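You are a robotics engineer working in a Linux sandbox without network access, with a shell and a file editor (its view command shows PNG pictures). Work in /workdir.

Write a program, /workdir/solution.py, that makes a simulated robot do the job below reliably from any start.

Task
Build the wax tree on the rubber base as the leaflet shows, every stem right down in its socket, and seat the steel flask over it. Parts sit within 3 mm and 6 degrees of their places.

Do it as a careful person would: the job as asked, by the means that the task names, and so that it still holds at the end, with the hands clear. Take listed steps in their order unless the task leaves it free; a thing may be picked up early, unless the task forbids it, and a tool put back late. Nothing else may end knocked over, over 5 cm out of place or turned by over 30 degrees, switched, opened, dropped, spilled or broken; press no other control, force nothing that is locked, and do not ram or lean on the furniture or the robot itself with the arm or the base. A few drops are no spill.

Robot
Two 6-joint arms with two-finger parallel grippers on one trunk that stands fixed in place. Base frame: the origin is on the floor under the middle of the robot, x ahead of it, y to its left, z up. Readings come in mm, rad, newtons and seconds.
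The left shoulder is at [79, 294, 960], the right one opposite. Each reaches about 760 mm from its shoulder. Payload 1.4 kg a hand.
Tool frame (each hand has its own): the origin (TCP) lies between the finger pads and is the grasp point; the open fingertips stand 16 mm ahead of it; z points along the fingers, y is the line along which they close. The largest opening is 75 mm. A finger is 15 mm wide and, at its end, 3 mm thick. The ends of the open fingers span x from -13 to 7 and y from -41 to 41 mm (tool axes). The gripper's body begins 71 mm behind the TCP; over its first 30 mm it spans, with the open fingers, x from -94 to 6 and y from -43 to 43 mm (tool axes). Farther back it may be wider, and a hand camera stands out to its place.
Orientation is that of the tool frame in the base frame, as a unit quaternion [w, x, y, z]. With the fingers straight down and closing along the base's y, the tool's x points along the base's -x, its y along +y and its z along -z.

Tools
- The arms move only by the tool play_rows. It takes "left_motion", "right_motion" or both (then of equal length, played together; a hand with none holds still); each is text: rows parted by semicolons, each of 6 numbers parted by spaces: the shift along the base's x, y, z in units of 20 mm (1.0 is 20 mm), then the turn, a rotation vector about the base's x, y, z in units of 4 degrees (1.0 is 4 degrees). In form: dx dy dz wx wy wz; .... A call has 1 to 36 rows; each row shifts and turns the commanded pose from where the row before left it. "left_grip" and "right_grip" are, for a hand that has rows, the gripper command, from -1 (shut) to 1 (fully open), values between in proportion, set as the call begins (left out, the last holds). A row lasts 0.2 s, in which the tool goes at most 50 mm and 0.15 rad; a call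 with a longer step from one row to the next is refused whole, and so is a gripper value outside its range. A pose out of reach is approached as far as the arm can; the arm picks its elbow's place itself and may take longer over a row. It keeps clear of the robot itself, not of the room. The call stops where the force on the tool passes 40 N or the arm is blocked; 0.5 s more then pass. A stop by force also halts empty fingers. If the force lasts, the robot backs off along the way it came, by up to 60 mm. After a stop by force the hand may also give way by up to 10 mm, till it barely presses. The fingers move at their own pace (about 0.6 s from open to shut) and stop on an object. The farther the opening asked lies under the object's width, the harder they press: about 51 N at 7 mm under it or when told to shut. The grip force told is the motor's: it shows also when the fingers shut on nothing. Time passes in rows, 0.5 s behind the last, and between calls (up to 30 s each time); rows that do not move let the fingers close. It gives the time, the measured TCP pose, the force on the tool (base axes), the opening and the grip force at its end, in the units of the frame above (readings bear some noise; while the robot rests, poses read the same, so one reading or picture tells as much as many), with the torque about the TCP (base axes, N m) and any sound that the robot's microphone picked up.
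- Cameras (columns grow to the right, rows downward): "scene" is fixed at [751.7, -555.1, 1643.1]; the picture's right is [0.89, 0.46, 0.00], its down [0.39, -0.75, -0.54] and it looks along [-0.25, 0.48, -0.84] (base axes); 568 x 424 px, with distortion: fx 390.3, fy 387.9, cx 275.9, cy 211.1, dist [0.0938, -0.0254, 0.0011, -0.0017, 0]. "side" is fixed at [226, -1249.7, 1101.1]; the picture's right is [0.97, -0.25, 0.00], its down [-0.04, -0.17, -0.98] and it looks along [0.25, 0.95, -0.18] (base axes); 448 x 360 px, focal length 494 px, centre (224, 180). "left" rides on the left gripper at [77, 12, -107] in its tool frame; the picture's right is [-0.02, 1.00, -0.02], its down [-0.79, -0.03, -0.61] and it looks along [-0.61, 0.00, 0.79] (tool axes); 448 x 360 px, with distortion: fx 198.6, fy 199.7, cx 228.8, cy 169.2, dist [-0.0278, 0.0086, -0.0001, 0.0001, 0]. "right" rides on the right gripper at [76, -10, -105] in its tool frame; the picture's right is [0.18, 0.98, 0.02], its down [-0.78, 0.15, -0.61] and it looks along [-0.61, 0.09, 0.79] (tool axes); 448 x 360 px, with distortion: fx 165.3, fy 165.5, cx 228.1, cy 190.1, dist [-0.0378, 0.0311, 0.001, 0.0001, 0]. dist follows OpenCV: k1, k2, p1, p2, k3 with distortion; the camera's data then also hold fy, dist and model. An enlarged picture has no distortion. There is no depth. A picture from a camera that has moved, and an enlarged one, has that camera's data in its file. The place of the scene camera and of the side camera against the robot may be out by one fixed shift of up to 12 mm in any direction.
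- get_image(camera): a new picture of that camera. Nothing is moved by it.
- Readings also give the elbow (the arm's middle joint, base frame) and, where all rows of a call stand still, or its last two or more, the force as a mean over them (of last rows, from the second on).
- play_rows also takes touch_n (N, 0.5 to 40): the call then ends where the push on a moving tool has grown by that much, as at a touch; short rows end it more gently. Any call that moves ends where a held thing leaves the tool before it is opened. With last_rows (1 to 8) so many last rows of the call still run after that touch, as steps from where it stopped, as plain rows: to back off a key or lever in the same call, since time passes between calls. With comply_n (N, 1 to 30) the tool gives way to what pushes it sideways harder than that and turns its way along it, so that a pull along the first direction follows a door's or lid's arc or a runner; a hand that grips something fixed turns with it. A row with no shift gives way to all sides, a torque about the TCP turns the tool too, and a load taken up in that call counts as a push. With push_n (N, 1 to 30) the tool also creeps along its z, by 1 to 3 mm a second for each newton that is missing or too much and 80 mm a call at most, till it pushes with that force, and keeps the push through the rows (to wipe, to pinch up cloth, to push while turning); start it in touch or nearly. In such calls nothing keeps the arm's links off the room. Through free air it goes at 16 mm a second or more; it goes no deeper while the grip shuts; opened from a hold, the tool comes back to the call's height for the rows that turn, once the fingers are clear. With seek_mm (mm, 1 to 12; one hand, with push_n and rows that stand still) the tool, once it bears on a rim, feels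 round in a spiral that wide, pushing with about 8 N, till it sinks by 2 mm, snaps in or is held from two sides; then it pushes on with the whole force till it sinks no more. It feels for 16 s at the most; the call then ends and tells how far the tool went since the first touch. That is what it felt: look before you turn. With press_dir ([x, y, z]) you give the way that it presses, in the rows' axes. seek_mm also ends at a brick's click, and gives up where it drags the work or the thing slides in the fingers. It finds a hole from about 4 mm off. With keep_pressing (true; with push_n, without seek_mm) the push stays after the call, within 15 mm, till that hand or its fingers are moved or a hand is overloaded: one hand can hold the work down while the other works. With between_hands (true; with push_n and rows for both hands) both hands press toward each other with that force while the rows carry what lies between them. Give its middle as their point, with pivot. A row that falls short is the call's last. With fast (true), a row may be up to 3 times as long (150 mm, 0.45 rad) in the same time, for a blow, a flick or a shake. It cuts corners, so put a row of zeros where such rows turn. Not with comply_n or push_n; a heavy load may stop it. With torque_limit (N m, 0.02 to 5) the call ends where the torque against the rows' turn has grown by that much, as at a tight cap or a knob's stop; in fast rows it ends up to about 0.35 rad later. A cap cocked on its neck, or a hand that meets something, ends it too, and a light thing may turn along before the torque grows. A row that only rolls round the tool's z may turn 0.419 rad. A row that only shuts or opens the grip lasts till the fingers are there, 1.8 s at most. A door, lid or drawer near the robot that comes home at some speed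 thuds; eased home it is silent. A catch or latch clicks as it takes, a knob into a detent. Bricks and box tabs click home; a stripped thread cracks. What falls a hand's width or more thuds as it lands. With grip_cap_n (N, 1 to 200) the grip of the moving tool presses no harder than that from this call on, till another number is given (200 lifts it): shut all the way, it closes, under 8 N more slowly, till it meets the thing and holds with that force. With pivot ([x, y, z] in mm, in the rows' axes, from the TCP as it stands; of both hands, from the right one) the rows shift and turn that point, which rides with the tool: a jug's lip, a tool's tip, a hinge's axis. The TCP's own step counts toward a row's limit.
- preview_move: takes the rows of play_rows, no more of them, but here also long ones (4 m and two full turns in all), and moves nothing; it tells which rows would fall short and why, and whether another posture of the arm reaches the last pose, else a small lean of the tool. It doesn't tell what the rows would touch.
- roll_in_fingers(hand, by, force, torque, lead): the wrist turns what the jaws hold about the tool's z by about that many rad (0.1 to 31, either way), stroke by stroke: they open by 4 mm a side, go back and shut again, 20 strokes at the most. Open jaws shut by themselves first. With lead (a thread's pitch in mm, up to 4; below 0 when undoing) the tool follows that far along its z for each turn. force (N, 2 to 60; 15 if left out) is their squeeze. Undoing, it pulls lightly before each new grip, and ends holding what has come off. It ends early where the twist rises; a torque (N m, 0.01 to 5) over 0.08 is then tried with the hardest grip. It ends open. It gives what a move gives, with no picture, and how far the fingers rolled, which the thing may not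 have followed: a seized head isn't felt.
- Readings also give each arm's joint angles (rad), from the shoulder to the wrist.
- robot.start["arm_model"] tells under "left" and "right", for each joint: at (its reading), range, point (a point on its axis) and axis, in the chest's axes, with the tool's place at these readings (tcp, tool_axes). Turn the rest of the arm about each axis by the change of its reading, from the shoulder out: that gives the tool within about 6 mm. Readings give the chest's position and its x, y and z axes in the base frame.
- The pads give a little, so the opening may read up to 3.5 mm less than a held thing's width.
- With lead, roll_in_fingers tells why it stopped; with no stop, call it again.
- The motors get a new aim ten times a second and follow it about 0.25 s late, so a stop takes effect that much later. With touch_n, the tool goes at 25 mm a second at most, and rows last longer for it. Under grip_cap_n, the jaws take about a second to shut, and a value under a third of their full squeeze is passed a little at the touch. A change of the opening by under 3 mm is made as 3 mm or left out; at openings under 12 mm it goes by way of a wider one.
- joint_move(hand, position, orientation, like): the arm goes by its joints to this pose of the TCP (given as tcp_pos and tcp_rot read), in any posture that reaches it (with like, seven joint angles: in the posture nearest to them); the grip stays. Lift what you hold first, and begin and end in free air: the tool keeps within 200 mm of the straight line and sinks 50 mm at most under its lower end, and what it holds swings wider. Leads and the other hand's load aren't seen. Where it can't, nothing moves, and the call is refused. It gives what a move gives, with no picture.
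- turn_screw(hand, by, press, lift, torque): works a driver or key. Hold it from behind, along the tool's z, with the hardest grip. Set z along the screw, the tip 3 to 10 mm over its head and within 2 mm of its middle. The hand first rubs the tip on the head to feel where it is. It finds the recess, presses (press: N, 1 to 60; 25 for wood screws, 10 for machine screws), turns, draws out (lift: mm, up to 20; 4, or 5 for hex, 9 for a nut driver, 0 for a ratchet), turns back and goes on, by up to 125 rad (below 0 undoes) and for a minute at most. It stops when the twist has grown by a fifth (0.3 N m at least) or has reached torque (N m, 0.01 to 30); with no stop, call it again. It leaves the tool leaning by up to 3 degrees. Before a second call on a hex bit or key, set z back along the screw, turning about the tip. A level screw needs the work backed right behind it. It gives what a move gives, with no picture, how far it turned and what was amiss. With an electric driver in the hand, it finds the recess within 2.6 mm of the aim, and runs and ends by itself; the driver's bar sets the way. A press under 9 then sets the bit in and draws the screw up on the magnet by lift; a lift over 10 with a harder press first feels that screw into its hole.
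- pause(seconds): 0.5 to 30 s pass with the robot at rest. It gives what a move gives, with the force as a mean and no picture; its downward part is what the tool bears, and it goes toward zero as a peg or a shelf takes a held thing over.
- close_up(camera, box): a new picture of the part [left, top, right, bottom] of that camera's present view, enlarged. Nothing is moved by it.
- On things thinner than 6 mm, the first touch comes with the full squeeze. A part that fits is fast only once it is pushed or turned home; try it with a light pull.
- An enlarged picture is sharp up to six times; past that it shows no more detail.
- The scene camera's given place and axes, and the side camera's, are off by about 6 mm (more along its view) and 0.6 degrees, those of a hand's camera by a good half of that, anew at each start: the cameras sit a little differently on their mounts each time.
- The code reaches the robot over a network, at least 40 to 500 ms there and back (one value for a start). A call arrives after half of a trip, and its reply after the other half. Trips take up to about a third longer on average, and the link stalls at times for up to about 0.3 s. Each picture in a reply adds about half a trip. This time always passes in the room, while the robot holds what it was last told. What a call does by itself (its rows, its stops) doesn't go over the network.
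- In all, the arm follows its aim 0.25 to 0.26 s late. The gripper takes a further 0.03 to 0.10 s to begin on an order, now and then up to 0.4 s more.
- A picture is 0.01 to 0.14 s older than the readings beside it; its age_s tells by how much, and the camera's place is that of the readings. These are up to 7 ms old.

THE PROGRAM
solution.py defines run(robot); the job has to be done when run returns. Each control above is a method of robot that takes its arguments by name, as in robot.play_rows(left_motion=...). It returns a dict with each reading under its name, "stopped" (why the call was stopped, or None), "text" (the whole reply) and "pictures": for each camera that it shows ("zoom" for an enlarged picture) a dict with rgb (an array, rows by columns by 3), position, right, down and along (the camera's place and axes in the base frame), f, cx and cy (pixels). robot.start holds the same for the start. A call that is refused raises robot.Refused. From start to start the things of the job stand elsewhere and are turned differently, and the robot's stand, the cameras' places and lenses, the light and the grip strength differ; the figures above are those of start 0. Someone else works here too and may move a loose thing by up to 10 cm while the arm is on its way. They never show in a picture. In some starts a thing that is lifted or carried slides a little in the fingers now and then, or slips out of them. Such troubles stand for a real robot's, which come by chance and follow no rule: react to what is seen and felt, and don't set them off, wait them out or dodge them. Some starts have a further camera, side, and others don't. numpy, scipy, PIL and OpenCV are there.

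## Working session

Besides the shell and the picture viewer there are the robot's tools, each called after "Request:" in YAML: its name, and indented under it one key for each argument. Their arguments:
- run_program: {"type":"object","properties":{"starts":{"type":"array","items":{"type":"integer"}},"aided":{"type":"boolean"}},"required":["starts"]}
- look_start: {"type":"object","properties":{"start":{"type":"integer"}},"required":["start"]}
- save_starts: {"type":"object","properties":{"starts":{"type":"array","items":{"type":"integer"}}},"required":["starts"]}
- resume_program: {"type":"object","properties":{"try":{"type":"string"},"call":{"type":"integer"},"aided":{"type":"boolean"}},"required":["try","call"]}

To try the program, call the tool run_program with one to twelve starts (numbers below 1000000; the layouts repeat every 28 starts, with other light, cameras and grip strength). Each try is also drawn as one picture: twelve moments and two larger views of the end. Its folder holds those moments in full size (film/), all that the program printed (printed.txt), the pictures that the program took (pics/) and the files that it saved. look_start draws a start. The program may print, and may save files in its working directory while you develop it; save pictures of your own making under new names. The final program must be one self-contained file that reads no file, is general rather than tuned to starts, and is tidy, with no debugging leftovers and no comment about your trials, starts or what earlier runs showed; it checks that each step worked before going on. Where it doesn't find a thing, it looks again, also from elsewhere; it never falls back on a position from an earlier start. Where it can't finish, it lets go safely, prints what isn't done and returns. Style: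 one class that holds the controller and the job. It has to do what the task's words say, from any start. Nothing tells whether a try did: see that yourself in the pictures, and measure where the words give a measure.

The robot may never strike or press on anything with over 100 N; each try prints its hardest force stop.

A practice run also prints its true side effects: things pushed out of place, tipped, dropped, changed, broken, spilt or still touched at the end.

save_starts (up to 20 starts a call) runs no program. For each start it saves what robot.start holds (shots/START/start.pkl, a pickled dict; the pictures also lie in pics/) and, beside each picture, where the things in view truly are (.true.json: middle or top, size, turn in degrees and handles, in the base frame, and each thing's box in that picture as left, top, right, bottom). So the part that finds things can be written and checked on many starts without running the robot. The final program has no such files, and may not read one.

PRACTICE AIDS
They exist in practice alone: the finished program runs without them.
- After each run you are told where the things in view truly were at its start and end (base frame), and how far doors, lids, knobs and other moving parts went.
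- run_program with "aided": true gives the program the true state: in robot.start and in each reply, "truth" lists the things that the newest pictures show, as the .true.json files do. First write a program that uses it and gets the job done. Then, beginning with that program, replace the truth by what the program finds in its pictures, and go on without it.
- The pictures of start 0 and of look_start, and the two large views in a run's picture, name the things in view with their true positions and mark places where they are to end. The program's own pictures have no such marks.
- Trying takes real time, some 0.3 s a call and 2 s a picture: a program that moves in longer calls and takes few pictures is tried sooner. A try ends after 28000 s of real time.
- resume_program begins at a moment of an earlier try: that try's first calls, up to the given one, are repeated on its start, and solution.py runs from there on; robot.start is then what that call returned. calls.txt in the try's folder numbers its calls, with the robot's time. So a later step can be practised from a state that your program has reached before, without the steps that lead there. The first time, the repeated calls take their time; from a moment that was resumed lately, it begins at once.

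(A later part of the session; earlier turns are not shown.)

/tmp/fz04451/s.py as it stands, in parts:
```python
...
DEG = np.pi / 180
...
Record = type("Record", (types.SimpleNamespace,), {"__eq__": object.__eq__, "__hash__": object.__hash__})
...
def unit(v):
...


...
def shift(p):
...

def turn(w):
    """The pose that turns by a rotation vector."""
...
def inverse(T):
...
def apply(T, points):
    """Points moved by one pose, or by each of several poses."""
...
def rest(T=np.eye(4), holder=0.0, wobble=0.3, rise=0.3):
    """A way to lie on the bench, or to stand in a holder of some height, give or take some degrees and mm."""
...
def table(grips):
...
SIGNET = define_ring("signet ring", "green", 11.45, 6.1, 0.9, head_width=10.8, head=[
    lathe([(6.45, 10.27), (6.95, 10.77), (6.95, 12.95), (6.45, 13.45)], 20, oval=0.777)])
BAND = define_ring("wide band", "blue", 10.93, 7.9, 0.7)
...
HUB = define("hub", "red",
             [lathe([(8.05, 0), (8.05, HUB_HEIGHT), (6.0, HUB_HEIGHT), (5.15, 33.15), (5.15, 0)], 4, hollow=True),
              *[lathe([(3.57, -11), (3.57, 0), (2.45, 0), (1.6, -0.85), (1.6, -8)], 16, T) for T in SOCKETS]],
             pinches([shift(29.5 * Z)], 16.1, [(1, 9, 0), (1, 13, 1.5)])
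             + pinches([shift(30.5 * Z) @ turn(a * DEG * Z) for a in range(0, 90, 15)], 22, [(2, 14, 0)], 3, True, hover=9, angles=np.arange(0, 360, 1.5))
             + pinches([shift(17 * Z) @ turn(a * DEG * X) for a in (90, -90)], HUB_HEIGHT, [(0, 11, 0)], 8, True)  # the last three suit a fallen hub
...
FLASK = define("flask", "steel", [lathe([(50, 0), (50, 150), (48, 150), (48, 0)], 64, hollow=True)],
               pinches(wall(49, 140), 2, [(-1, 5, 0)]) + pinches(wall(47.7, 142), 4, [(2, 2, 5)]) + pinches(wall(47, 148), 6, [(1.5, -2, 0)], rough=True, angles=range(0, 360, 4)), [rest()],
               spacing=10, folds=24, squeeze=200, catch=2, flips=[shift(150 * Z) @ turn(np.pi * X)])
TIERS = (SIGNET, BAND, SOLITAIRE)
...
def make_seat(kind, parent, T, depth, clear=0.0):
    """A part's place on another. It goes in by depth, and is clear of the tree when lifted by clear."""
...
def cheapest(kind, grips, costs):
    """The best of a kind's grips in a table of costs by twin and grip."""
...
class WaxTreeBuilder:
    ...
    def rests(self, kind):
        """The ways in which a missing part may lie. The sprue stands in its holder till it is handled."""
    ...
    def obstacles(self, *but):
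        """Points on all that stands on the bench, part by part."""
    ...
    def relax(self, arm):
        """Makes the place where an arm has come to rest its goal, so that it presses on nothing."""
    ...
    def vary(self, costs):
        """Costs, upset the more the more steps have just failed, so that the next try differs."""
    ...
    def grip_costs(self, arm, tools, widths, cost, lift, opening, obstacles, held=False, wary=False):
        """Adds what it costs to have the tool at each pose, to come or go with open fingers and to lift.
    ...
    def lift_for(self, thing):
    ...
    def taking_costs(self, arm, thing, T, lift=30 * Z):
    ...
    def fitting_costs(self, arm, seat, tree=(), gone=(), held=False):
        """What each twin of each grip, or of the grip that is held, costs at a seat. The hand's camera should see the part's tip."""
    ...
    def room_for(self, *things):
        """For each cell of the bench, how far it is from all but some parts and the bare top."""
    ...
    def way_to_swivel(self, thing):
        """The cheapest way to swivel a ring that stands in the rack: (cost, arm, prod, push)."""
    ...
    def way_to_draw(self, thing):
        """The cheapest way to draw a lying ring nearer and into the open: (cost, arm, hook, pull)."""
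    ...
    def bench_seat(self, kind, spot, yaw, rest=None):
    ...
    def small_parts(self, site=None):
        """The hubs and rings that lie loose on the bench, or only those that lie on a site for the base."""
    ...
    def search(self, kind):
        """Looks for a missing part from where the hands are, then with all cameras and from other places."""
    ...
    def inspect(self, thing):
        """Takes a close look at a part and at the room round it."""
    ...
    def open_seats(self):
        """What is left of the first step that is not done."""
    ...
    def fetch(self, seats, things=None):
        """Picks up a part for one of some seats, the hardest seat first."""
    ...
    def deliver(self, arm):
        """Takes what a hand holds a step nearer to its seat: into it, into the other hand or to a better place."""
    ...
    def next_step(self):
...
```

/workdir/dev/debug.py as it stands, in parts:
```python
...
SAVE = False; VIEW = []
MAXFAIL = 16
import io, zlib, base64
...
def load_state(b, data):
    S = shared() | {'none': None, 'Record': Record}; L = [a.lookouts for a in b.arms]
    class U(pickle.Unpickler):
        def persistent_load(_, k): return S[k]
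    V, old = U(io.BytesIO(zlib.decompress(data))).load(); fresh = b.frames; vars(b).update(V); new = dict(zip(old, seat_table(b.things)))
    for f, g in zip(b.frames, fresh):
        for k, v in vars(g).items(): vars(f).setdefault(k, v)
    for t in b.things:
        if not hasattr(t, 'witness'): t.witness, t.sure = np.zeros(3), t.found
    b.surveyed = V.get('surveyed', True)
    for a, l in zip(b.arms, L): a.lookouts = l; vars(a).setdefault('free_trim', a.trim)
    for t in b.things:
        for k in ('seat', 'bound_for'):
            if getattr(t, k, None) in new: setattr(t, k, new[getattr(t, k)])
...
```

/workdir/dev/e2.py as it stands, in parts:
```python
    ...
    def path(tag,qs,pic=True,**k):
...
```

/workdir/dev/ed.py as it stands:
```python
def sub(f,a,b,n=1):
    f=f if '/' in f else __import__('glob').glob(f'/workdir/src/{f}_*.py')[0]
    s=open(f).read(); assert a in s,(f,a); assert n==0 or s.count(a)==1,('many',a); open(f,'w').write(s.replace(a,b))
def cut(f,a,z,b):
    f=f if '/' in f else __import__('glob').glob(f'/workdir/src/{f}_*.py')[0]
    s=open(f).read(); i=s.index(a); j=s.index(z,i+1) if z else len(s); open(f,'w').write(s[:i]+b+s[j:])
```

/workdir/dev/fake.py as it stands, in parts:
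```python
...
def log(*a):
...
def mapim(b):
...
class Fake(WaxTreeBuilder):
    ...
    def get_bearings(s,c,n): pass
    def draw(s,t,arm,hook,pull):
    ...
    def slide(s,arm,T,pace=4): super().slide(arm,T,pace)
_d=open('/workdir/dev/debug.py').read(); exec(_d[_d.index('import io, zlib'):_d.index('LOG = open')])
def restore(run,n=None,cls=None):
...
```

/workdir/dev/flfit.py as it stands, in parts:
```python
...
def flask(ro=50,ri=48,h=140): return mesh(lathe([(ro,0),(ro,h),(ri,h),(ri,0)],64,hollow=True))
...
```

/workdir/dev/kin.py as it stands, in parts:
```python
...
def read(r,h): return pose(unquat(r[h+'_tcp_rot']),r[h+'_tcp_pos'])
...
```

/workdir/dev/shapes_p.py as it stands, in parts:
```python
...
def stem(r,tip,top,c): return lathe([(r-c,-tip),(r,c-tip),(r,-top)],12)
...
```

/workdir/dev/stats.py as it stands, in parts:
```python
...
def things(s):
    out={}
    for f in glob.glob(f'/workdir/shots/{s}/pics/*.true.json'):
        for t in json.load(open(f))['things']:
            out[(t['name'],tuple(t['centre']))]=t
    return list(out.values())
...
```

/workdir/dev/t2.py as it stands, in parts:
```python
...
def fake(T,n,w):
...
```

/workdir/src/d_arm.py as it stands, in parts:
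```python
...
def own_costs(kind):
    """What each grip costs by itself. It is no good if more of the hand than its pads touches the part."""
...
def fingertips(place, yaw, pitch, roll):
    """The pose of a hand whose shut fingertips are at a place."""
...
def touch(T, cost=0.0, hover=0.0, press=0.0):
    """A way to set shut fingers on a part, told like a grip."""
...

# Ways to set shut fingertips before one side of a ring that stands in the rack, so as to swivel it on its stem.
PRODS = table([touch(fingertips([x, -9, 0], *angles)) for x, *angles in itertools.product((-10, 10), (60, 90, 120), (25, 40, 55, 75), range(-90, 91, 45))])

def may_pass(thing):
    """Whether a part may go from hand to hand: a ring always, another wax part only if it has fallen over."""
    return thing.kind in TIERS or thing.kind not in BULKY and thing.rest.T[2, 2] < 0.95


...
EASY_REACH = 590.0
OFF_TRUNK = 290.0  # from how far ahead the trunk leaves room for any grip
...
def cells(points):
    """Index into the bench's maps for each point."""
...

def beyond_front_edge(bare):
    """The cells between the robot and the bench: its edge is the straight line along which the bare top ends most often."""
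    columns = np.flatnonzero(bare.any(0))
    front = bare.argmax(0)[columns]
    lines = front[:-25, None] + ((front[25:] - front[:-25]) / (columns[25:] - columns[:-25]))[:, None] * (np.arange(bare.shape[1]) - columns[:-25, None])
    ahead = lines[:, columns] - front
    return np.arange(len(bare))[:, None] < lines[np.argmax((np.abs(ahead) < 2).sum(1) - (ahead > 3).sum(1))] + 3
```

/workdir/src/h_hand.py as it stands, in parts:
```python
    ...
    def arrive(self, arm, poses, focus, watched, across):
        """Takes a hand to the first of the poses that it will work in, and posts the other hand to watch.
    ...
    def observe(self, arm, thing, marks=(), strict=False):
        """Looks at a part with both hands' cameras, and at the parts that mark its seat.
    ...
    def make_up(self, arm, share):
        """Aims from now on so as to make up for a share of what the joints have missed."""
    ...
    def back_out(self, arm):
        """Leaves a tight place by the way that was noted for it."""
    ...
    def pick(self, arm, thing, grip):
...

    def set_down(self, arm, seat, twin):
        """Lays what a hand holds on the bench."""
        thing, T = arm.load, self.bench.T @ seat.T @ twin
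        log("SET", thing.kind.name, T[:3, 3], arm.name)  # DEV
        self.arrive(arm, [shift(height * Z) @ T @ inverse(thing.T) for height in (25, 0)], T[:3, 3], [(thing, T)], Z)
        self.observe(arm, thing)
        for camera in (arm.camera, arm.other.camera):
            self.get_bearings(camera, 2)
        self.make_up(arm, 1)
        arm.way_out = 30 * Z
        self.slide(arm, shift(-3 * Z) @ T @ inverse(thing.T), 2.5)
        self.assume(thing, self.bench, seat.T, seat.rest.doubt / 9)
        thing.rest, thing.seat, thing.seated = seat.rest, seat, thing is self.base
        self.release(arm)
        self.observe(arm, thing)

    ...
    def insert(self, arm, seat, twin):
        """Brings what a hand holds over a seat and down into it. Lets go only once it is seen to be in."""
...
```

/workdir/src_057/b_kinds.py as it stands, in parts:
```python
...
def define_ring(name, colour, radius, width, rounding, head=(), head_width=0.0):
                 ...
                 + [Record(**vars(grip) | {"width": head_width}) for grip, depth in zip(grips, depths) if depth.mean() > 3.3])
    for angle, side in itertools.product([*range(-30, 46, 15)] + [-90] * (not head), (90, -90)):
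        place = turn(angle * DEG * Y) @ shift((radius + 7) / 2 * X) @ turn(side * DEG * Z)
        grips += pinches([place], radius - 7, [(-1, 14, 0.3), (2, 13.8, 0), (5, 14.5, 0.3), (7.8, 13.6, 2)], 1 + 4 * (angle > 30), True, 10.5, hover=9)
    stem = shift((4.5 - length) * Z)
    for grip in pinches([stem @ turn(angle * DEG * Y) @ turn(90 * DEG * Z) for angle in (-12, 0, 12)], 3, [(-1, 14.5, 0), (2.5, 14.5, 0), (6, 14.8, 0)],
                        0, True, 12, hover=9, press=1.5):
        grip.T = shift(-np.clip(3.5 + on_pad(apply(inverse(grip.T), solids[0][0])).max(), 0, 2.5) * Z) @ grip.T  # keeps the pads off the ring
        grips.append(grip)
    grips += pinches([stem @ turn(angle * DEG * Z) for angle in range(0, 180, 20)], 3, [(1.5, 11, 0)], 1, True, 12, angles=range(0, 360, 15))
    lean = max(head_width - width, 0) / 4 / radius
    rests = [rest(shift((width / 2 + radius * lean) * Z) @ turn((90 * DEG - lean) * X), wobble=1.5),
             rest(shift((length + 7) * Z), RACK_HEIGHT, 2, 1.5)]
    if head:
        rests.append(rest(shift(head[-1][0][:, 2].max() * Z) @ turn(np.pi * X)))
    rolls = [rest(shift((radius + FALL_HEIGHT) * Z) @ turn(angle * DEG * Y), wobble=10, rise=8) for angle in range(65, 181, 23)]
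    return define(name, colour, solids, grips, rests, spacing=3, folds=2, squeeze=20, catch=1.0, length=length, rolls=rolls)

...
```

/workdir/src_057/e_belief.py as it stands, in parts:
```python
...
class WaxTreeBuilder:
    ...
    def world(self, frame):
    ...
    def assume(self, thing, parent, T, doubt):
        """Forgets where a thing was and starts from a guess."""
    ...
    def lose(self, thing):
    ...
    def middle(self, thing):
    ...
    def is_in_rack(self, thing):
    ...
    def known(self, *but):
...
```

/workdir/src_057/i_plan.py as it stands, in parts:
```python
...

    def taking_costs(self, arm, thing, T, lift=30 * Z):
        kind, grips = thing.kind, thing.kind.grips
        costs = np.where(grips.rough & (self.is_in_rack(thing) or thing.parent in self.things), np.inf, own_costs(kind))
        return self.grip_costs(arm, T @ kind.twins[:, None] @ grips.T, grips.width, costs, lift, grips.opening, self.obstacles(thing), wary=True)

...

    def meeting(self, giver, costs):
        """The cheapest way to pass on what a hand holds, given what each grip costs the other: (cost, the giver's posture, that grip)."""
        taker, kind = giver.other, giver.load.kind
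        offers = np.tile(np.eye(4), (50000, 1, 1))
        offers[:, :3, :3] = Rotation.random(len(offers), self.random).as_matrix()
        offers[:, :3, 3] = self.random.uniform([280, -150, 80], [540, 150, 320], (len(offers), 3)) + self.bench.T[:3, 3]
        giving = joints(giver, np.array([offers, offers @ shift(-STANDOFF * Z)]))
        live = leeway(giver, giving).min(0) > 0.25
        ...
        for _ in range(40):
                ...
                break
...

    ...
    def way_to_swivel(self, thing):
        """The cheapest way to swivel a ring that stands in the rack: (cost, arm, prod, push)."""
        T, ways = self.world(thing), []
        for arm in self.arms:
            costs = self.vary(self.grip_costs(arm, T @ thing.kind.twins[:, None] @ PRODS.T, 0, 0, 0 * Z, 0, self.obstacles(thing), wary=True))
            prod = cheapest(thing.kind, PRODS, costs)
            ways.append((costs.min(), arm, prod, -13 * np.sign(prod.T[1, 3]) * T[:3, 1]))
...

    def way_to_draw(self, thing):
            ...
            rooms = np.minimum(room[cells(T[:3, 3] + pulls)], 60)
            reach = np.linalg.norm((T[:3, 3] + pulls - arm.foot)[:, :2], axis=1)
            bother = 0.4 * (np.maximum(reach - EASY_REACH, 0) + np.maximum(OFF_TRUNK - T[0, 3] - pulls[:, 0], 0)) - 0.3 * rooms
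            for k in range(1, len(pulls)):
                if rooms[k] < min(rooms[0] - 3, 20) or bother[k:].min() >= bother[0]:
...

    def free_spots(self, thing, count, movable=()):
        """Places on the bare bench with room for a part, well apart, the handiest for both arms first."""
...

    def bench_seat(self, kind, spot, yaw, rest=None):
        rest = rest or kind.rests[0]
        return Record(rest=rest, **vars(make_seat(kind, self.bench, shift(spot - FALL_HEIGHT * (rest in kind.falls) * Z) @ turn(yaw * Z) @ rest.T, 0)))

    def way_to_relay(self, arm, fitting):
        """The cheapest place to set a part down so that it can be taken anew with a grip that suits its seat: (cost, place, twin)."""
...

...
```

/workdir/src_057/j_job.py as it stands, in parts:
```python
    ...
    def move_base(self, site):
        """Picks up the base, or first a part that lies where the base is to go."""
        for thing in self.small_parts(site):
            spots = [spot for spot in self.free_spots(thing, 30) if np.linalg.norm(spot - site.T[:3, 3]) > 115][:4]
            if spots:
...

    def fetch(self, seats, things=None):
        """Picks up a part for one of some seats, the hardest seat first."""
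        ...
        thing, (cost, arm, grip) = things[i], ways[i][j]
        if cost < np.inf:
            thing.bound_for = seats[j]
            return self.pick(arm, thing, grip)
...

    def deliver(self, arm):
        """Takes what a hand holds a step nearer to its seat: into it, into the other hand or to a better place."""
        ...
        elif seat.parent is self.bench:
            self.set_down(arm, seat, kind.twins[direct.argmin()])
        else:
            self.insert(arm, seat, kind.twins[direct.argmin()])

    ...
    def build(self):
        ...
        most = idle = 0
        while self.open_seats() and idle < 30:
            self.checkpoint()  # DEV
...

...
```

```bash
cd /workdir; export OMP_NUM_THREADS=1 OPENBLAS_NUM_THREADS=1; cat > /tmp/e1.py <<'EOF'
exec(open('/workdir/dev/ed.py').read())
sub('b','''        grips.append(grip)
''','''        side, skewness = inverse(grip.T)[:2, 2]
        grip.cost += (side < 0) * (6 + 50 * abs(skewness))  # under the fingers' sloping edge, the stem may be squeezed out
        grips.append(grip)
''')
cut('d','# Ways to set shut fingertips before one side','def may_pass','''# Ways to set shut fingertips before one side of a ring that stands in the rack, and the sense in which that swivels it on its stem.
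PRODS = table([Record(sense=np.sign(x), **vars(touch(fingertips([x, -9, 0], *angles))))
               for x, *angles in itertools.product((-10, 10), (60, 90, 120), (25, 40, 55, 75), range(-90, 91, 45))])


''')
sub('i','''        """The cheapest way to swivel a ring that stands in the rack: (cost, arm, prod, push)."""''','''        """The cheapest way to swivel a ring that stands in the rack, best so that its edge comes to face the arm: (cost, arm, prod, push)."""''')
sub('i','''            costs = self.vary(self.grip_costs(arm, T @ thing.kind.twins[:, None] @ PRODS.T, 0, 0, 0 * Z, 0, self.obstacles(thing), wary=True))
''','''            costs = -40 * PRODS.sense * np.prod(unit(apply(inverse(T), arm.foot)[:2]))
            costs = self.vary(self.grip_costs(arm, T @ thing.kind.twins[:, None] @ PRODS.T, 0, np.maximum(costs, 0), 0 * Z, 0, self.obstacles(thing), wary=True))
''')
sub('j','idle < 30','idle < 50')
sub('/workdir/dev/debug.py','MAXFAIL = 16','MAXFAIL = 20')
EOF
python3 /tmp/e1.py; cat > /tmp/m.py <<'EOF'
exec(open('/workdir/dev/fake.py').read())
def yaw(T): return int(np.arctan2(T[1,0],T[0,0])/DEG%180)
for n in (1130,1189,1211,1230,1332):
    b=restore('060_start119',n); t=[t for t in b.known() if t.kind is BAND and not t.seated][0]; c,arm,prod,push=b.way_to_swivel(t); T=b.world(t)
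    print(yaw(T),round(c),arm.name,np.sign(np.cross(apply(T@prod.T,16*Z)-T[:3,3],push)[2]))
ims=[]
for run,n in (('060_start12',860),('057_start152',700),('060_start47',345)):
    b=restore(run,n); im=mapim(b); ims.append(im[:,:520])
    print(run,[(t.kind.name[:5],b.middle(t).round().astype(int).tolist()[:2]) for t in b.known() if t.parent is b.bench and not t.rest.holder])
cv2.imwrite('/workdir/v/a.png',np.hstack(ims))
EOF
python3 /tmp/m.py; cat src/e_belief.py | sed -n 1,60p; grep -n "def lose" -A14 src/e_belief.py
```

```text
86 3 left -1.0
78 5 left -1.0
60 2 left -1.0
114 3 left 1.0
137 8 left 1.0
060_start12 [('base', [451, -84]), ('flask', [613, -423]), ('hub', [509, -398]), ('hub', [550, -275]), ('signe', [801, 144])]
057_start152 [('base', [504, -59]), ('flask', [869, -186]), ('hub', [720, -126]), ('hub', [778, -242]), ('signe', [793, 110])]
060_start47 [('base', [411, 40]), ('flask', [606, -378]), ('hub', [470, -328]), ('hub', [658, -327]), ('signe', [756, 65]), ('signe', [674, 74]), ('signe', [701, 229])]
# ---------------------------------------------------------------- the robot at work

class WaxTreeBuilder:
    """Builds the wax tree. One Kalman filter holds where the cameras, the hands and all parts are."""

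    def __init__(self, robot):
        self.robot, self.frames, self.doubt = robot, [], np.zeros((0, 0))
        self.random = np.random.default_rng(0)
        self.bench = self.add_frame(Record(), None, shift(BENCH_HEIGHT * Z), spread((0, 0, 30), (0.05, 0.05, 0)))
        self.arms = [self.add_arm(name) for name in ("left", "right")]
        self.arms[0].other, self.arms[1].other = self.arms[::-1]
        self.fixed_cameras = [self.add_camera(name, None, camera_pose(picture), spread(10, 0.6))
                              for name, picture in sorted(robot.start["pictures"].items()) if name in ("scene", "side")]
        self.things = [self.add_frame(Record(kind=kind, found=False, sure=False, checked=False, handled=False, seat=None, seated=False, refits=0),
                                      self.bench, pose(), spread(0, 0)) for kind in PARTS]
        self.base = self.things[0]
        self.mistakes = []  # what looked like a part from one side only
        self.snags = []  # where the hands' cameras were when a step failed
        self.woodwork = []  # the holders, which may hide the base's edge also when they are empty
        self.bare = np.zeros(BENCH_GRID.shape[:2], int)  # how many pictures showed the bench there
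        self.clutter = self.unseen = np.full(self.bare.shape, LEVELS[-1])  # how tall an unknown thing there might be
        self.doubted, self.surveyed, self.troubled, self.failures = [], False, False, 0
        self.take_readings(robot.start)

    # ------------------------------------------------------------ what is where

    def add_frame(self, frame, parent, T, doubt):
        frame.parent, frame.T, frame.motion = parent, T, np.eye(6)
        frame.slot = slice(len(self.doubt), len(self.doubt) + len(doubt))
        self.doubt = block_diag(self.doubt, doubt)
        self.frames.append(frame)
        return frame

    def add_camera(self, name, parent, T, doubt):
        return self.add_frame(Record(name=name, lens=lens_of(self.robot.start["pictures"][name])), parent, T, doubt)

    def add_arm(self, name):
        """An arm's joints differ from their readings by a slowly changing offset and by their play."""
        arm = describe_arm(name, self.robot.start)
        arm.sent = tool_pose(self.robot.start, name)
        arm.read = arm.goal = joints(arm, arm.sent)
        arm.home = np.clip(arm.read, arm.ends[0] + 0.16, arm.ends[1] - 0.16)
        arm.errors, arm.trim, arm.lead, arm.friction = np.zeros((2, 6)), np.zeros(6), np.zeros(6), np.zeros(6)
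        arm.load, arm.grip, arm.way_out, arm.tries = None, None, None, 0
        self.add_frame(arm, None, arm.sent, np.diag(np.r_[JOINT_OFFSET, JOINT_PLAY] ** 2))
        arm.camera = self.add_camera(name, arm, arm.mount, spread(3, 0.4))
        arm.lookouts = lookouts(arm, self.random)
        return arm

    def take_readings(self, reply):
        for arm in self.arms:
            read = joints(arm, tool_pose(reply, arm.name))
            moved = np.abs(read - arm.read)
            kept = np.r_[np.ones(6), np.full(6, np.exp(-moved.max() / 0.02))]
            arm.errors *= kept.reshape(2, 6)
            self.fade(arm, kept, np.diag(np.r_[JOINT_DRIFT ** 2 * moved.max(), JOINT_PLAY ** 2 * (1 - kept[6:] ** 2)]))
            arm.read, arm.width, arm.force = read, reply[f"{arm.name}_gripper_width"], np.array(reply[f"{arm.name}_ft_force"])
            self.refresh(arm)

    def refresh(self, arm):
149:    def lose(self, thing):
150-        if thing.found and not thing.sure:
151-            self.mistakes.append(Record(kind=thing.kind, witness=thing.witness, place=self.middle(thing)))
152-        thing.found = thing.sure = thing.checked = thing.seated = False
153-        thing.seat = None
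154-        for arm in self.arms:
155-            arm.load = None if arm.load is thing else arm.load
156-
157-    def surface(self, thing):
158-        return apply(self.world(thing), thing.kind.studs)
159-
160-    def middle(self, thing):
161-        return apply(self.world(thing), thing.kind.shape.middle)
162-
163-    def carried_by(self, frame):
```

View /workdir/v/a.png

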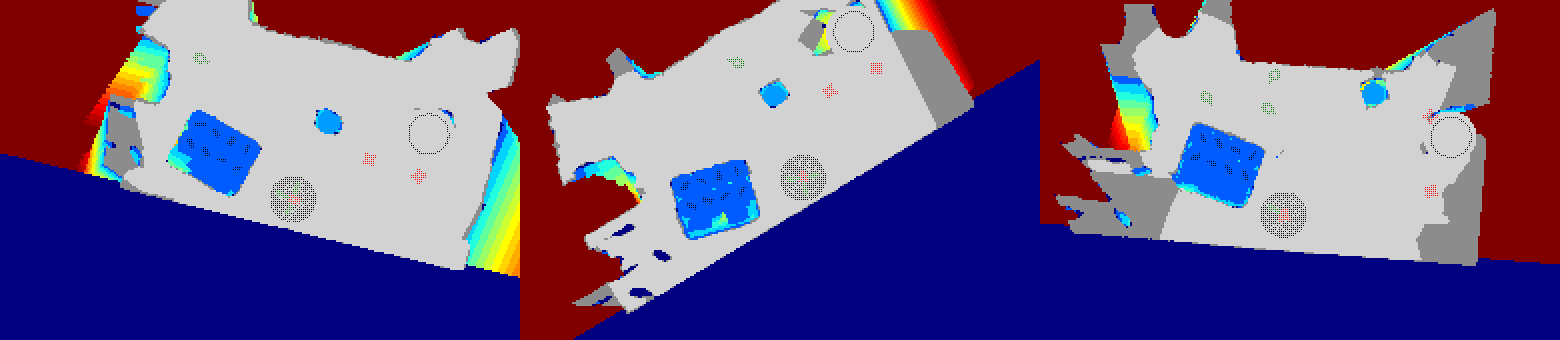

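```bash
cd /workdir; export OMP_NUM_THREADS=1 OPENBLAS_NUM_THREADS=1; grep -h -A14 "^PICK flask" runs/060_*/log.txt | grep -v "^      " | grep "PICK\|in hand" | sed 's/  */ /g' | head -4; for s in 116 118 121; do grep -A40 "^PICK flask" runs/060_start$s/log.txt | grep -m1 "in hand"; done;  cat > /tmp/e1.py <<'EOF'
exec(open('/workdir/dev/ed.py').read())
sub('e','        self.base = self.things[0]\n','        self.base, self.flask = self.things[:2]\n')
sub('i','''    def taking_costs(self, arm, thing, T, lift=30 * Z):''','''    def taking_costs(self, arm, thing, T, lift=30 * Z, gone=()):''')
sub('i','''grips.opening, self.obstacles(thing), wary=True)''','''grips.opening, self.obstacles(thing, *gone), wary=True)''')
sub('i','''    def meeting(self, giver, costs):''','''    def hindrance(self, thing, seat):
        """The loose part, if any, without which the hands could take a part and get at its seat."""
        for other in self.small_parts() + [self.flask] * self.flask.found:
            if (other is not thing and any(self.taking_costs(arm, thing, self.world(thing), self.lift_for(thing), [other]).min() < np.inf for arm in self.arms)
                    and any(self.fitting_costs(arm, seat, gone=[other]).min() < np.inf for arm in self.arms)):
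                return other
        return None

    def meeting(self, giver, costs):''')
sub('i','''            reach = np.linalg.norm((T[:3, 3] + pulls - arm.foot)[:, :2], axis=1)
            bother = 0.4 * (np.maximum(reach - EASY_REACH, 0) + np.maximum(OFF_TRUNK - T[0, 3] - pulls[:, 0], 0)) - 0.3 * rooms
''','''            bother = 0.4 * remoteness(arm, T[:3, 3] + pulls) - 0.3 * rooms
''')
sub('d','''def beyond_front_edge(bare):''','''def remoteness(arm, points):
    """How far some points lie outside the part of the bench where an arm can take any grip."""
    return np.maximum(np.linalg.norm((points - arm.foot)[..., :2], axis=-1) - EASY_REACH, 0) + np.maximum(OFF_TRUNK - points[..., 0], 0)


def beyond_front_edge(bare):''')
sub('i','''    def free_spots(self, thing, count, movable=()):''','''    def way_to_rake(self, thing):
        """Where to lower the flask over a small part so as to draw it much nearer, or None."""
        middle, room, best = self.middle(thing) * [1, 1, 0], self.room_for(thing, self.flask), (40, None)
        for arm, angle in itertools.product(self.arms, range(0, 360, 10)):
            pulls = apply(turn(angle * DEG * Z), np.outer(range(0, 181, 10), X))
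            pulls = pulls[np.minimum.accumulate(room[cells(middle + pulls)]) > 58]
            gain = len(pulls) > 4 and remoteness(arm, middle) - remoteness(arm, middle + pulls[-4]) - 2 * max(remoteness(arm, middle) - remoteness(arm.other, middle), 0)
            seat = Record(**vars(self.bench_seat(FLASK, middle, 0)) | {"catch": thing, "pulls": pulls})
            if gain > best[0] and self.fitting_costs(arm, seat, gone=[self.flask]).min() < np.inf:
                best = gain, seat
        return best[1]

    def free_spots(self, thing, count, movable=()):''')
sub('i','''        return Record(rest=rest, **vars(make_seat(''','''        return Record(rest=rest, catch=None, **vars(make_seat(''')
sub('i','''    def way_to_relay(self, arm, fitting):''','''    def seats_away(self, thing, distance, places=()):
        """Handy places on the bench for a part, if possible at some distance from some points, or else from all other parts."""
        places = np.array(places or [self.middle(other) for other in self.known(thing)])
        spots = sorted(self.free_spots(thing, 60), key=lambda spot: -min(distance, *np.linalg.norm((places - spot)[:, :2], axis=1)))
        if not spots:
            raise RuntimeError(f"no place to put the {thing.kind.name}")
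        return [self.bench_seat(thing.kind, spot, yaw) for spot in spots[:4] for yaw in thing.kind.rests[0].yaws[::3]]

    def way_to_relay(self, arm, fitting):''')
cut('j','''        for thing in self.small_parts(site):
''','''    def fetch(''','''        things = self.small_parts(site)[:1]
        self.fetch(self.seats_away(things[0], 115, [site.T[:3, 3]]) if things else [site], things)

''')
cut('j','''        if cost < np.inf:
            thing.bound_for''','''    def deliver(''','''        stuck = cost == np.inf and thing.checked and self.failures > 3 or min(map(np.min, fitting[j].values())) == np.inf
        if stuck and seats[j].parent is not self.bench and self.random.random() < 0.7 and self.make_way(thing, seats[j]):
            return
        if cost < np.inf:
            thing.bound_for = seats[j]
            self.pick(arm, thing, grip)
        else:
            self.coax(thing)

    def make_way(self, thing, seat):
        """Picks up what keeps the hands from a part or its seat, or else the flask as a rake. Tells whether either may help."""
        if other := self.hindrance(thing, seat):
            log("CLEAR", other.kind.name)  # DEV
            self.fetch(self.seats_away(other, 110 + other.kind.shape.radius), [other])
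        elif self.flask.found and thing in self.small_parts() and self.failures > 5 and (place := self.way_to_rake(thing)):
            log("RAKE", place.T[:3, 3], place.pulls[-1])  # DEV
            self.fetch([place], [self.flask])
        else:
            return False
        return True

    def coax(self, thing):
        """Moves a ring that no hand can take as it lies, or else looks whether it and the room round it are as they seemed."""
        way = (np.inf,)
        if thing.checked and self.is_in_rack(thing):
            way = self.way_to_swivel(thing)
        elif thing.checked and thing.kind in TIERS and abs(self.world(thing)[2, 1]) > 0.9:
            way = self.way_to_draw(thing)
        if way[0] < np.inf:
            return self.draw(thing, *way[1:])
        if thing.parent is self.bench:
            self.inspect(thing)
        else:
            self.doubted.append(thing)
        raise RuntimeError(f"no hand could take the {thing.kind.name}")

''')
sub('j','''            self.set_down(arm, seat, kind.twins[direct.argmin()])
''','''            (self.rake if seat.catch else self.set_down)(arm, seat, kind.twins[direct.argmin()])
''')
cut('h','''    def set_down(self, arm, seat, twin):''','''        self.assume(thing, self.bench, seat.T, seat.rest.doubt / 9)''','''    def lower(self, arm, T, height):
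        """Brings what a hand holds to some height over a pose on the bench, and down."""
        thing = arm.load
        log("SET", thing.kind.name, T[:3, 3], arm.name)  # DEV
        self.arrive(arm, [shift(z * Z) @ T @ inverse(thing.T) for z in (height, 0)], T[:3, 3], [(thing, T)], Z)
        self.observe(arm, thing)
        for camera in (arm.camera, arm.other.camera):
            self.get_bearings(camera, 2)
        self.make_up(arm, 1)
        arm.way_out = (height + 5) * Z
        self.slide(arm, shift(-3 * Z) @ T @ inverse(thing.T), 2.5)

    def rake(self, arm, seat, twin):
        """Lowers the flask over a part that no hand reaches and draws it along, tilted so that its trailing edge keeps to the bench."""
        T, pull = self.world(seat), seat.pulls[-1]
        T = shift(T[:3, 3]) @ turn(4 * DEG * np.cross(unit(pull), Z)) @ twin
        self.flask.bound_for = self.seats_away(self.flask, 200)[0]
        self.lower(arm, T, 60)
        for way in (-6 * Z, pull - (6 + len(seat.pulls)) * Z):  # the arm sags less as it draws in
            self.slide(arm, shift(way) @ T @ inverse(self.flask.T), 3)
            log("  raked", self.world(self.flask)[:3, 2:].T.ravel().round(2), arm.force.round())  # DEV
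        self.relax(arm)
        self.back_out(arm)
        self.assume(seat.catch, self.bench, shift(seat.pulls[-4]) @ seat.catch.T, seat.catch.rest.doubt)
        self.flask.bound_for = self.seats_away(self.flask, 200)[0]
        self.lose(seat.catch)

    def set_down(self, arm, seat, twin):
        """Lays what a hand holds on the bench."""
        thing = arm.load
        self.lower(arm, self.world(seat) @ twin, 25)
''')
EOF
python3 /tmp/e1.py; grep -n "def world" -A3 src/e_belief.py; cat > /tmp/m.py <<'EOF'
exec(open('/workdir/dev/fake.py').read())
import time
VERB=1
for run,n,steps in (('060_start47',1160,3),('060_start12',913,3),('057_start152',700,3)):
    b=restore(run,n); print('==',run,b.failures); b.random=np.random.default_rng(2)
    for k in range(steps):
        t=time.time()
        try: b.next_step()
        except RuntimeError as e: print('TROUBLE',e)
        print(round(time.time()-t),'s')
EOF
python3 /tmp/m.py | grep -v "dock\|closed\|in hand" | sed 's/  */ /g'
```

```text
PICK flask [ 610. -251. 810.] right 2 [ -0.6 -0. -0.8 89. -49. 112.2] pitch 50
 in hand [-1.4 -0.9 0.5 -1. 1.6 -1.7]
PICK flask [ 658. -238. 809.] right 2 [ -0.6 0. -0.8 89. 49. 112.2] pitch 50
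 in hand [-0.6 0.7 2.3 0.8 3.3 0.7]
  in hand [-1.4 -0.9  0.5 -1.   1.6 -1.7]
  in hand [-0.6  0.7  2.3  0.8  3.3  0.7]
  in hand [ 0.8 -0.6  1.4 -1.1  1.1 -1.4]
65:    def world(self, frame):
66-        return frame.T if frame.parent is None else self.world(frame.parent) @ frame.T
67-
68-    def sensitivity(self, frame):
== 060_start47 4
costs [1000.] [1000.]
INSPECT hub
TROUBLE no hand could take the hub
0 s
costs [1000.] [1000.]
INSPECT hub
TROUBLE no hand could take the hub
0 s
costs [1000.] [1000.]
INSPECT hub
TROUBLE no hand could take the hub
0 s
== 060_start12 10
costs [1000.] [1000.]
DRAW signet ring [786. 144. 748.] left 0.0 [-0.9 -0.2 0.4 3.5 11.1 6.8] pitch 27 [-32. -32. 0.]Traceback (most recent call last):
  File "/tmp/m.py", line 8, in <module>
    try: b.next_step()
         ~~~~~~~~~~~^^
  File "cls", line 1497, in next_step
  File "cls", line 1407, in fetch
  File "cls", line 1429, in coax
  File "<string>", line 39, in draw
  File "cls", line 801, in draw
  File "cls", line 793, in approach
  File "cls", line 625, in set_opening
  File "cls", line 613, in follow
  File "<string>", line 31, in play
AttributeError: 'Fake' object has no attribute 'closing'
```

```bash
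cd /workdir; export OMP_NUM_THREADS=1 OPENBLAS_NUM_THREADS=1; sed -i 's/^    reply={.left_gripper_force.:0,.right_gripper_force.:0}/&; closing=0/' dev/fake.py; cat > /tmp/m.py <<'EOF'
exec(open('/workdir/dev/fake.py').read())
b=restore('060_start47',1160); t=[t for t in b.known() if t.kind is HUB and not t.seated][0]; seat=b.open_seats()[0]
for f in (1,4,8):
    b.failures=f; print(f,[b.taking_costs(a,t,b.world(t),gone=[b.flask]).min() for a in b.arms],b.hindrance(t,seat) is b.flask, b.flask is b.things[1])
print([s.T[:2,3] for s in b.seats_away(b.flask,200)], np.random.default_rng(2).random(3))
for run,n in (('060_start12',913),('057_start152',700),('060_start47',412),('060_start117',820)):
    b=restore(run,n); t=max([t for t in b.known() if t.kind is SIGNET and not t.seated],key=lambda t:t.T[0,3]); m=b.middle(t)
    room=b.room_for(t,b.flask); s=b.bench_seat(FLASK,m*[1,1,0],0); w=b.way_to_rake(t)
    print(run,m.round(),room[cells(m)],[b.fitting_costs(a,s,gone=[b.flask]).min() for a in b.arms],w and w.pulls[-1],[b.taking_costs(a,b.flask,b.world(b.flask),45*Z).min() for a in b.arms])
EOF
python3 /tmp/m.py | sed 's/  */ /g; s/np.float64//g'
```

```text
1 [(inf), (inf)] False False
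4 [(inf), (inf)] False False
8 [(inf), (inf)] False False
[array([ 430., -190.]), array([ 470., -185.]), array([ 530., -150.]), array([ 390., -190.])] [0.26 0.3 0.81]
060_start12 [786. 144. 748.] 79.92249 [(1.369910827115726), (inf)] [-115.7 -137.89 0. ] [(inf), (inf)]
057_start152 [793. 110. 747.] 79.90699 [(1.4207445547120687), (inf)] [-177.27 31.26 0. ] [(inf), (inf)]
060_start47 [719. 72. 751.] 30.0 [(1.210442273494682), (1.4161707827165877)] None [(inf), (inf)]
060_start117 [705. 622. 740.] 24.984497 [(25.86640225014661), (inf)] None [(inf), (inf)]
```

```bash
cd /workdir; export OMP_NUM_THREADS=1 OPENBLAS_NUM_THREADS=1; sed -i "s/^    b.surveyed = V.get('surveyed', True)/&; b.flask = b.things[1]/" dev/debug.py; python3 /tmp/m.py | sed 's/  */ /g; s/np.float64//g'
```

```text
1 [(inf), (2.2301913173331696)] True True
4 [(inf), (2.2301913173331696)] True True
8 [(inf), (2.2301913173331696)] True True
[array([ 430., -190.]), array([ 470., -185.]), array([ 530., -150.]), array([ 390., -190.])] [0.26 0.3 0.81]
060_start12 [786. 144. 748.] 79.92249 [(1.369910827115726), (inf)] [-115.7 -137.89 0. ] [(inf), (1.9544036235682225)]
057_start152 [793. 110. 747.] 79.90699 [(1.4207445547120687), (inf)] [-177.27 31.26 0. ] [(inf), (inf)]
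060_start47 [719. 72. 751.] 30.0 [(1.210442273494682), (1.4161707827165877)] None [(inf), (1.9655037091067373)]
060_start117 [705. 622. 740.] 24.984497 [(25.86640225014661), (inf)] None [(2.3039552229129496), (1.9577619476031716)]
```

```bash
cd /workdir; export OMP_NUM_THREADS=1 OPENBLAS_NUM_THREADS=1; cat > /tmp/m.py <<'EOF'
exec(open('/workdir/dev/fake.py').read())
import re
D={}
for d in sorted(glob.glob('/workdir/runs/0*')):
    try: s=open(d+'/log.txt').read()
    except: continue
    m=re.search(r'identify \w+ flask \[(.*?)\].*True',s[:30000])
    if m and int(d.split('/')[-1][:3])>=30:
        p=np.array(m[1].split(),float); D[int(d.split('start')[-1])]=int(min(np.hypot(p[0]-60,p[1]-y) for y in (300,-300)))
print(len(D),sorted([(v,k,k%28) for k,v in D.items() if v>660]))
b=restore('060_start119',1700); f=b.flask; arm=b.arms[1]; b.clutter*=0; u=unit((b.middle(f)-arm.foot)*[1,1,0])
for r in range(700,800,10):
    T=shift(arm.foot*[1,1,0]+r*u+b.bench.T[2,3]*Z); c=b.taking_costs(arm,f,T,45*Z); g=cheapest(FLASK,FLASK.grips,c)
    print(r,c.min().round(1),g.width,round(np.arcsin(-(T@g.T)[2,2])/DEG),end='; ')
print([ (w,sorted({int(round(np.arcsin(-T[2,2])/DEG)) for T,c,ww in zip(FLASK.grips.T,own_costs(FLASK),FLASK.grips.width) if c<np.inf and ww==w})[:3]) for w in (2,4,6)])
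EOF
python3 /tmp/m.py
```

```text
105 [(666, 58, 2), (669, 32, 4), (673, 89, 5), (682, 86, 2), (700, 106, 22), (714, 78, 22), (716, 50, 22), (735, 22, 22), (769, 24, 24), (800, 119, 7), (812, 152, 12)]
700 2.2 6 22; 710 2.3 6 22; 720 2.5 6 22; 730 3.0 6 18; 740 3.9 6 18; 750 inf 2 -90; 760 inf 2 -90; 770 inf 2 -90; 780 inf 2 -90; 790 inf 2 -90; [(2, [50, 60, 70]), (4, [30, 40, 50]), (6, [18, 22, 26])]
```

```bash
cd /workdir; for s in 24 22 50 78 106; do for d in runs/*_start$s; do echo $d $(grep -h "^PICK flask" $d/log.txt | head -1 | sed 's/  */ /g') $(grep -c "take the flask" $d/log.txt); done; done 2>/dev/null; cat dev/far.py | head -30
```

```text
runs/022_start24 0
runs/033_start24 5
runs/033_start22 5
runs/035_start50 PICK flask [ 778. -196. 808.] right 6 [ -0.9 -0. -0.4 138.7 47. 53.4] pitch 22 0
runs/036_start50 0
runs/037_start50 0
runs/042_start78 PICK flask [ 778. -202. 805.] right 6 [ -0.9 -0. -0.4 138.7 47. 53.4] pitch 22 0
runs/050_start106 PICK flask [ 778. -202. 802.] right 6 [ -0.9 -0. -0.4 138.7 47. 53.4] pitch 22 0
exec(open('/workdir/dev/fake.py').read())
b=restore('033_start22',200); b.clutter=b.clutter*0; a=b.arms[1]
for t in (b.things[1],b.things[3],b.things[2],b.things[7],b.things[8],b.things[0]):
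  for o in b.things: o.found=o is t
  out=[]
  for D in range(660,810,10):
    n=0; cs=[]
    for yaw in (0,20,40,60,80):
        T=b.bench.T@shift(np.r_[a.foot[:2]+D*np.array([np.cos(.1),np.sin(.1)]),0])@turn(yaw*DEG*Z)@t.kind.rests[t.kind in (SPRUE,BAND,SOLITAIRE)].T
        c=b.taking_costs(a,t,T); cs.append(c.min())
    out.append(f'{D}:{np.isfinite(cs).sum()}')
    if not np.isfinite(cs).any(): break
  print(t.kind.name,len(t.kind.grips.T),*out)
```

```bash
cd /workdir; export OMP_NUM_THREADS=1 OPENBLAS_NUM_THREADS=1; sed -i "s/033_start22',200/060_start121',200/" dev/far.py; python3 dev/far.py; cat > /tmp/m.py <<'EOF'
exec(open('/workdir/dev/fake.py').read())
ims=[]
for run,n in (('033_start24',None),('060_start119',None),('057_start152',None)):
    try: b=restore(run,n)
    except Exception as e: print(run,repr(e)); continue
    ims.append(mapim(b)[:,:520])
    print(run,b.robot.n,[(t.kind.name[:5],b.middle(t).round().astype(int).tolist()[:2],int(min(np.linalg.norm((b.middle(t)-a.foot)[:2]) for a in b.arms))) for t in b.known() if t.kind not in TIERS[1:] and min(np.linalg.norm((b.middle(t)-a.foot)[:2]) for a in b.arms)>660])
fl=[cv2.imread(glob.glob(f'/workdir/shots/{s}/pics/*scene.png')[0]) if os.path.exists(f'/workdir/shots/{s}') else cv2.imread(sorted(glob.glob(f'/workdir/runs/060_start{s}/film/*'))[0]) for s in (24,119,152)]
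fl=[cv2.resize(f,(520,380),interpolation=cv2.INTER_AREA) for f in fl]
while len(ims)<3: ims.insert(0,ims[0]*0)
cv2.imwrite('/workdir/v/a.png',np.vstack([np.hstack(ims),np.hstack(fl)]))
EOF
python3 /tmp/m.py; grep -h "identify.*flask.*True" runs/033_start24/log.txt | head -3
```

```text
flask 324 660:5 670:5 680:5 690:5 700:5 710:5 720:5 730:5 740:5 750:0
hub 1692 660:5 670:5 680:5 690:5 700:5 710:5 720:5 730:0
sprue 252 660:5 670:5 680:5 690:5 700:5 710:5 720:5 730:5 740:5 750:3 760:3 770:3 780:1 790:0
wide band 2808 660:3 670:3 680:3 690:3 700:3 710:2 720:2 730:2 740:0
solitaire 2451 660:3 670:3 680:3 690:3 700:2 710:2 720:2 730:0
base 432 660:5 670:5 680:5 690:5 700:5 710:0
033_start24 129 [('base', [691, 15], 692), ('flask', [830, -259], 771), ('sprue', [750, -209], 695)]
060_start119 168 [('base', [683, 3], 690), ('flask', [824, -222], 767)]
057_start152 138 [('flask', [865, -183], 813), ('sprue', [706, 13], 706), ('hub', [716, -124], 679), ('hub', [774, -239], 716), ('signe', [786, 113], 749)]
    [3] identify scene flask [ 828. -250.  818.] 0.9 True
```

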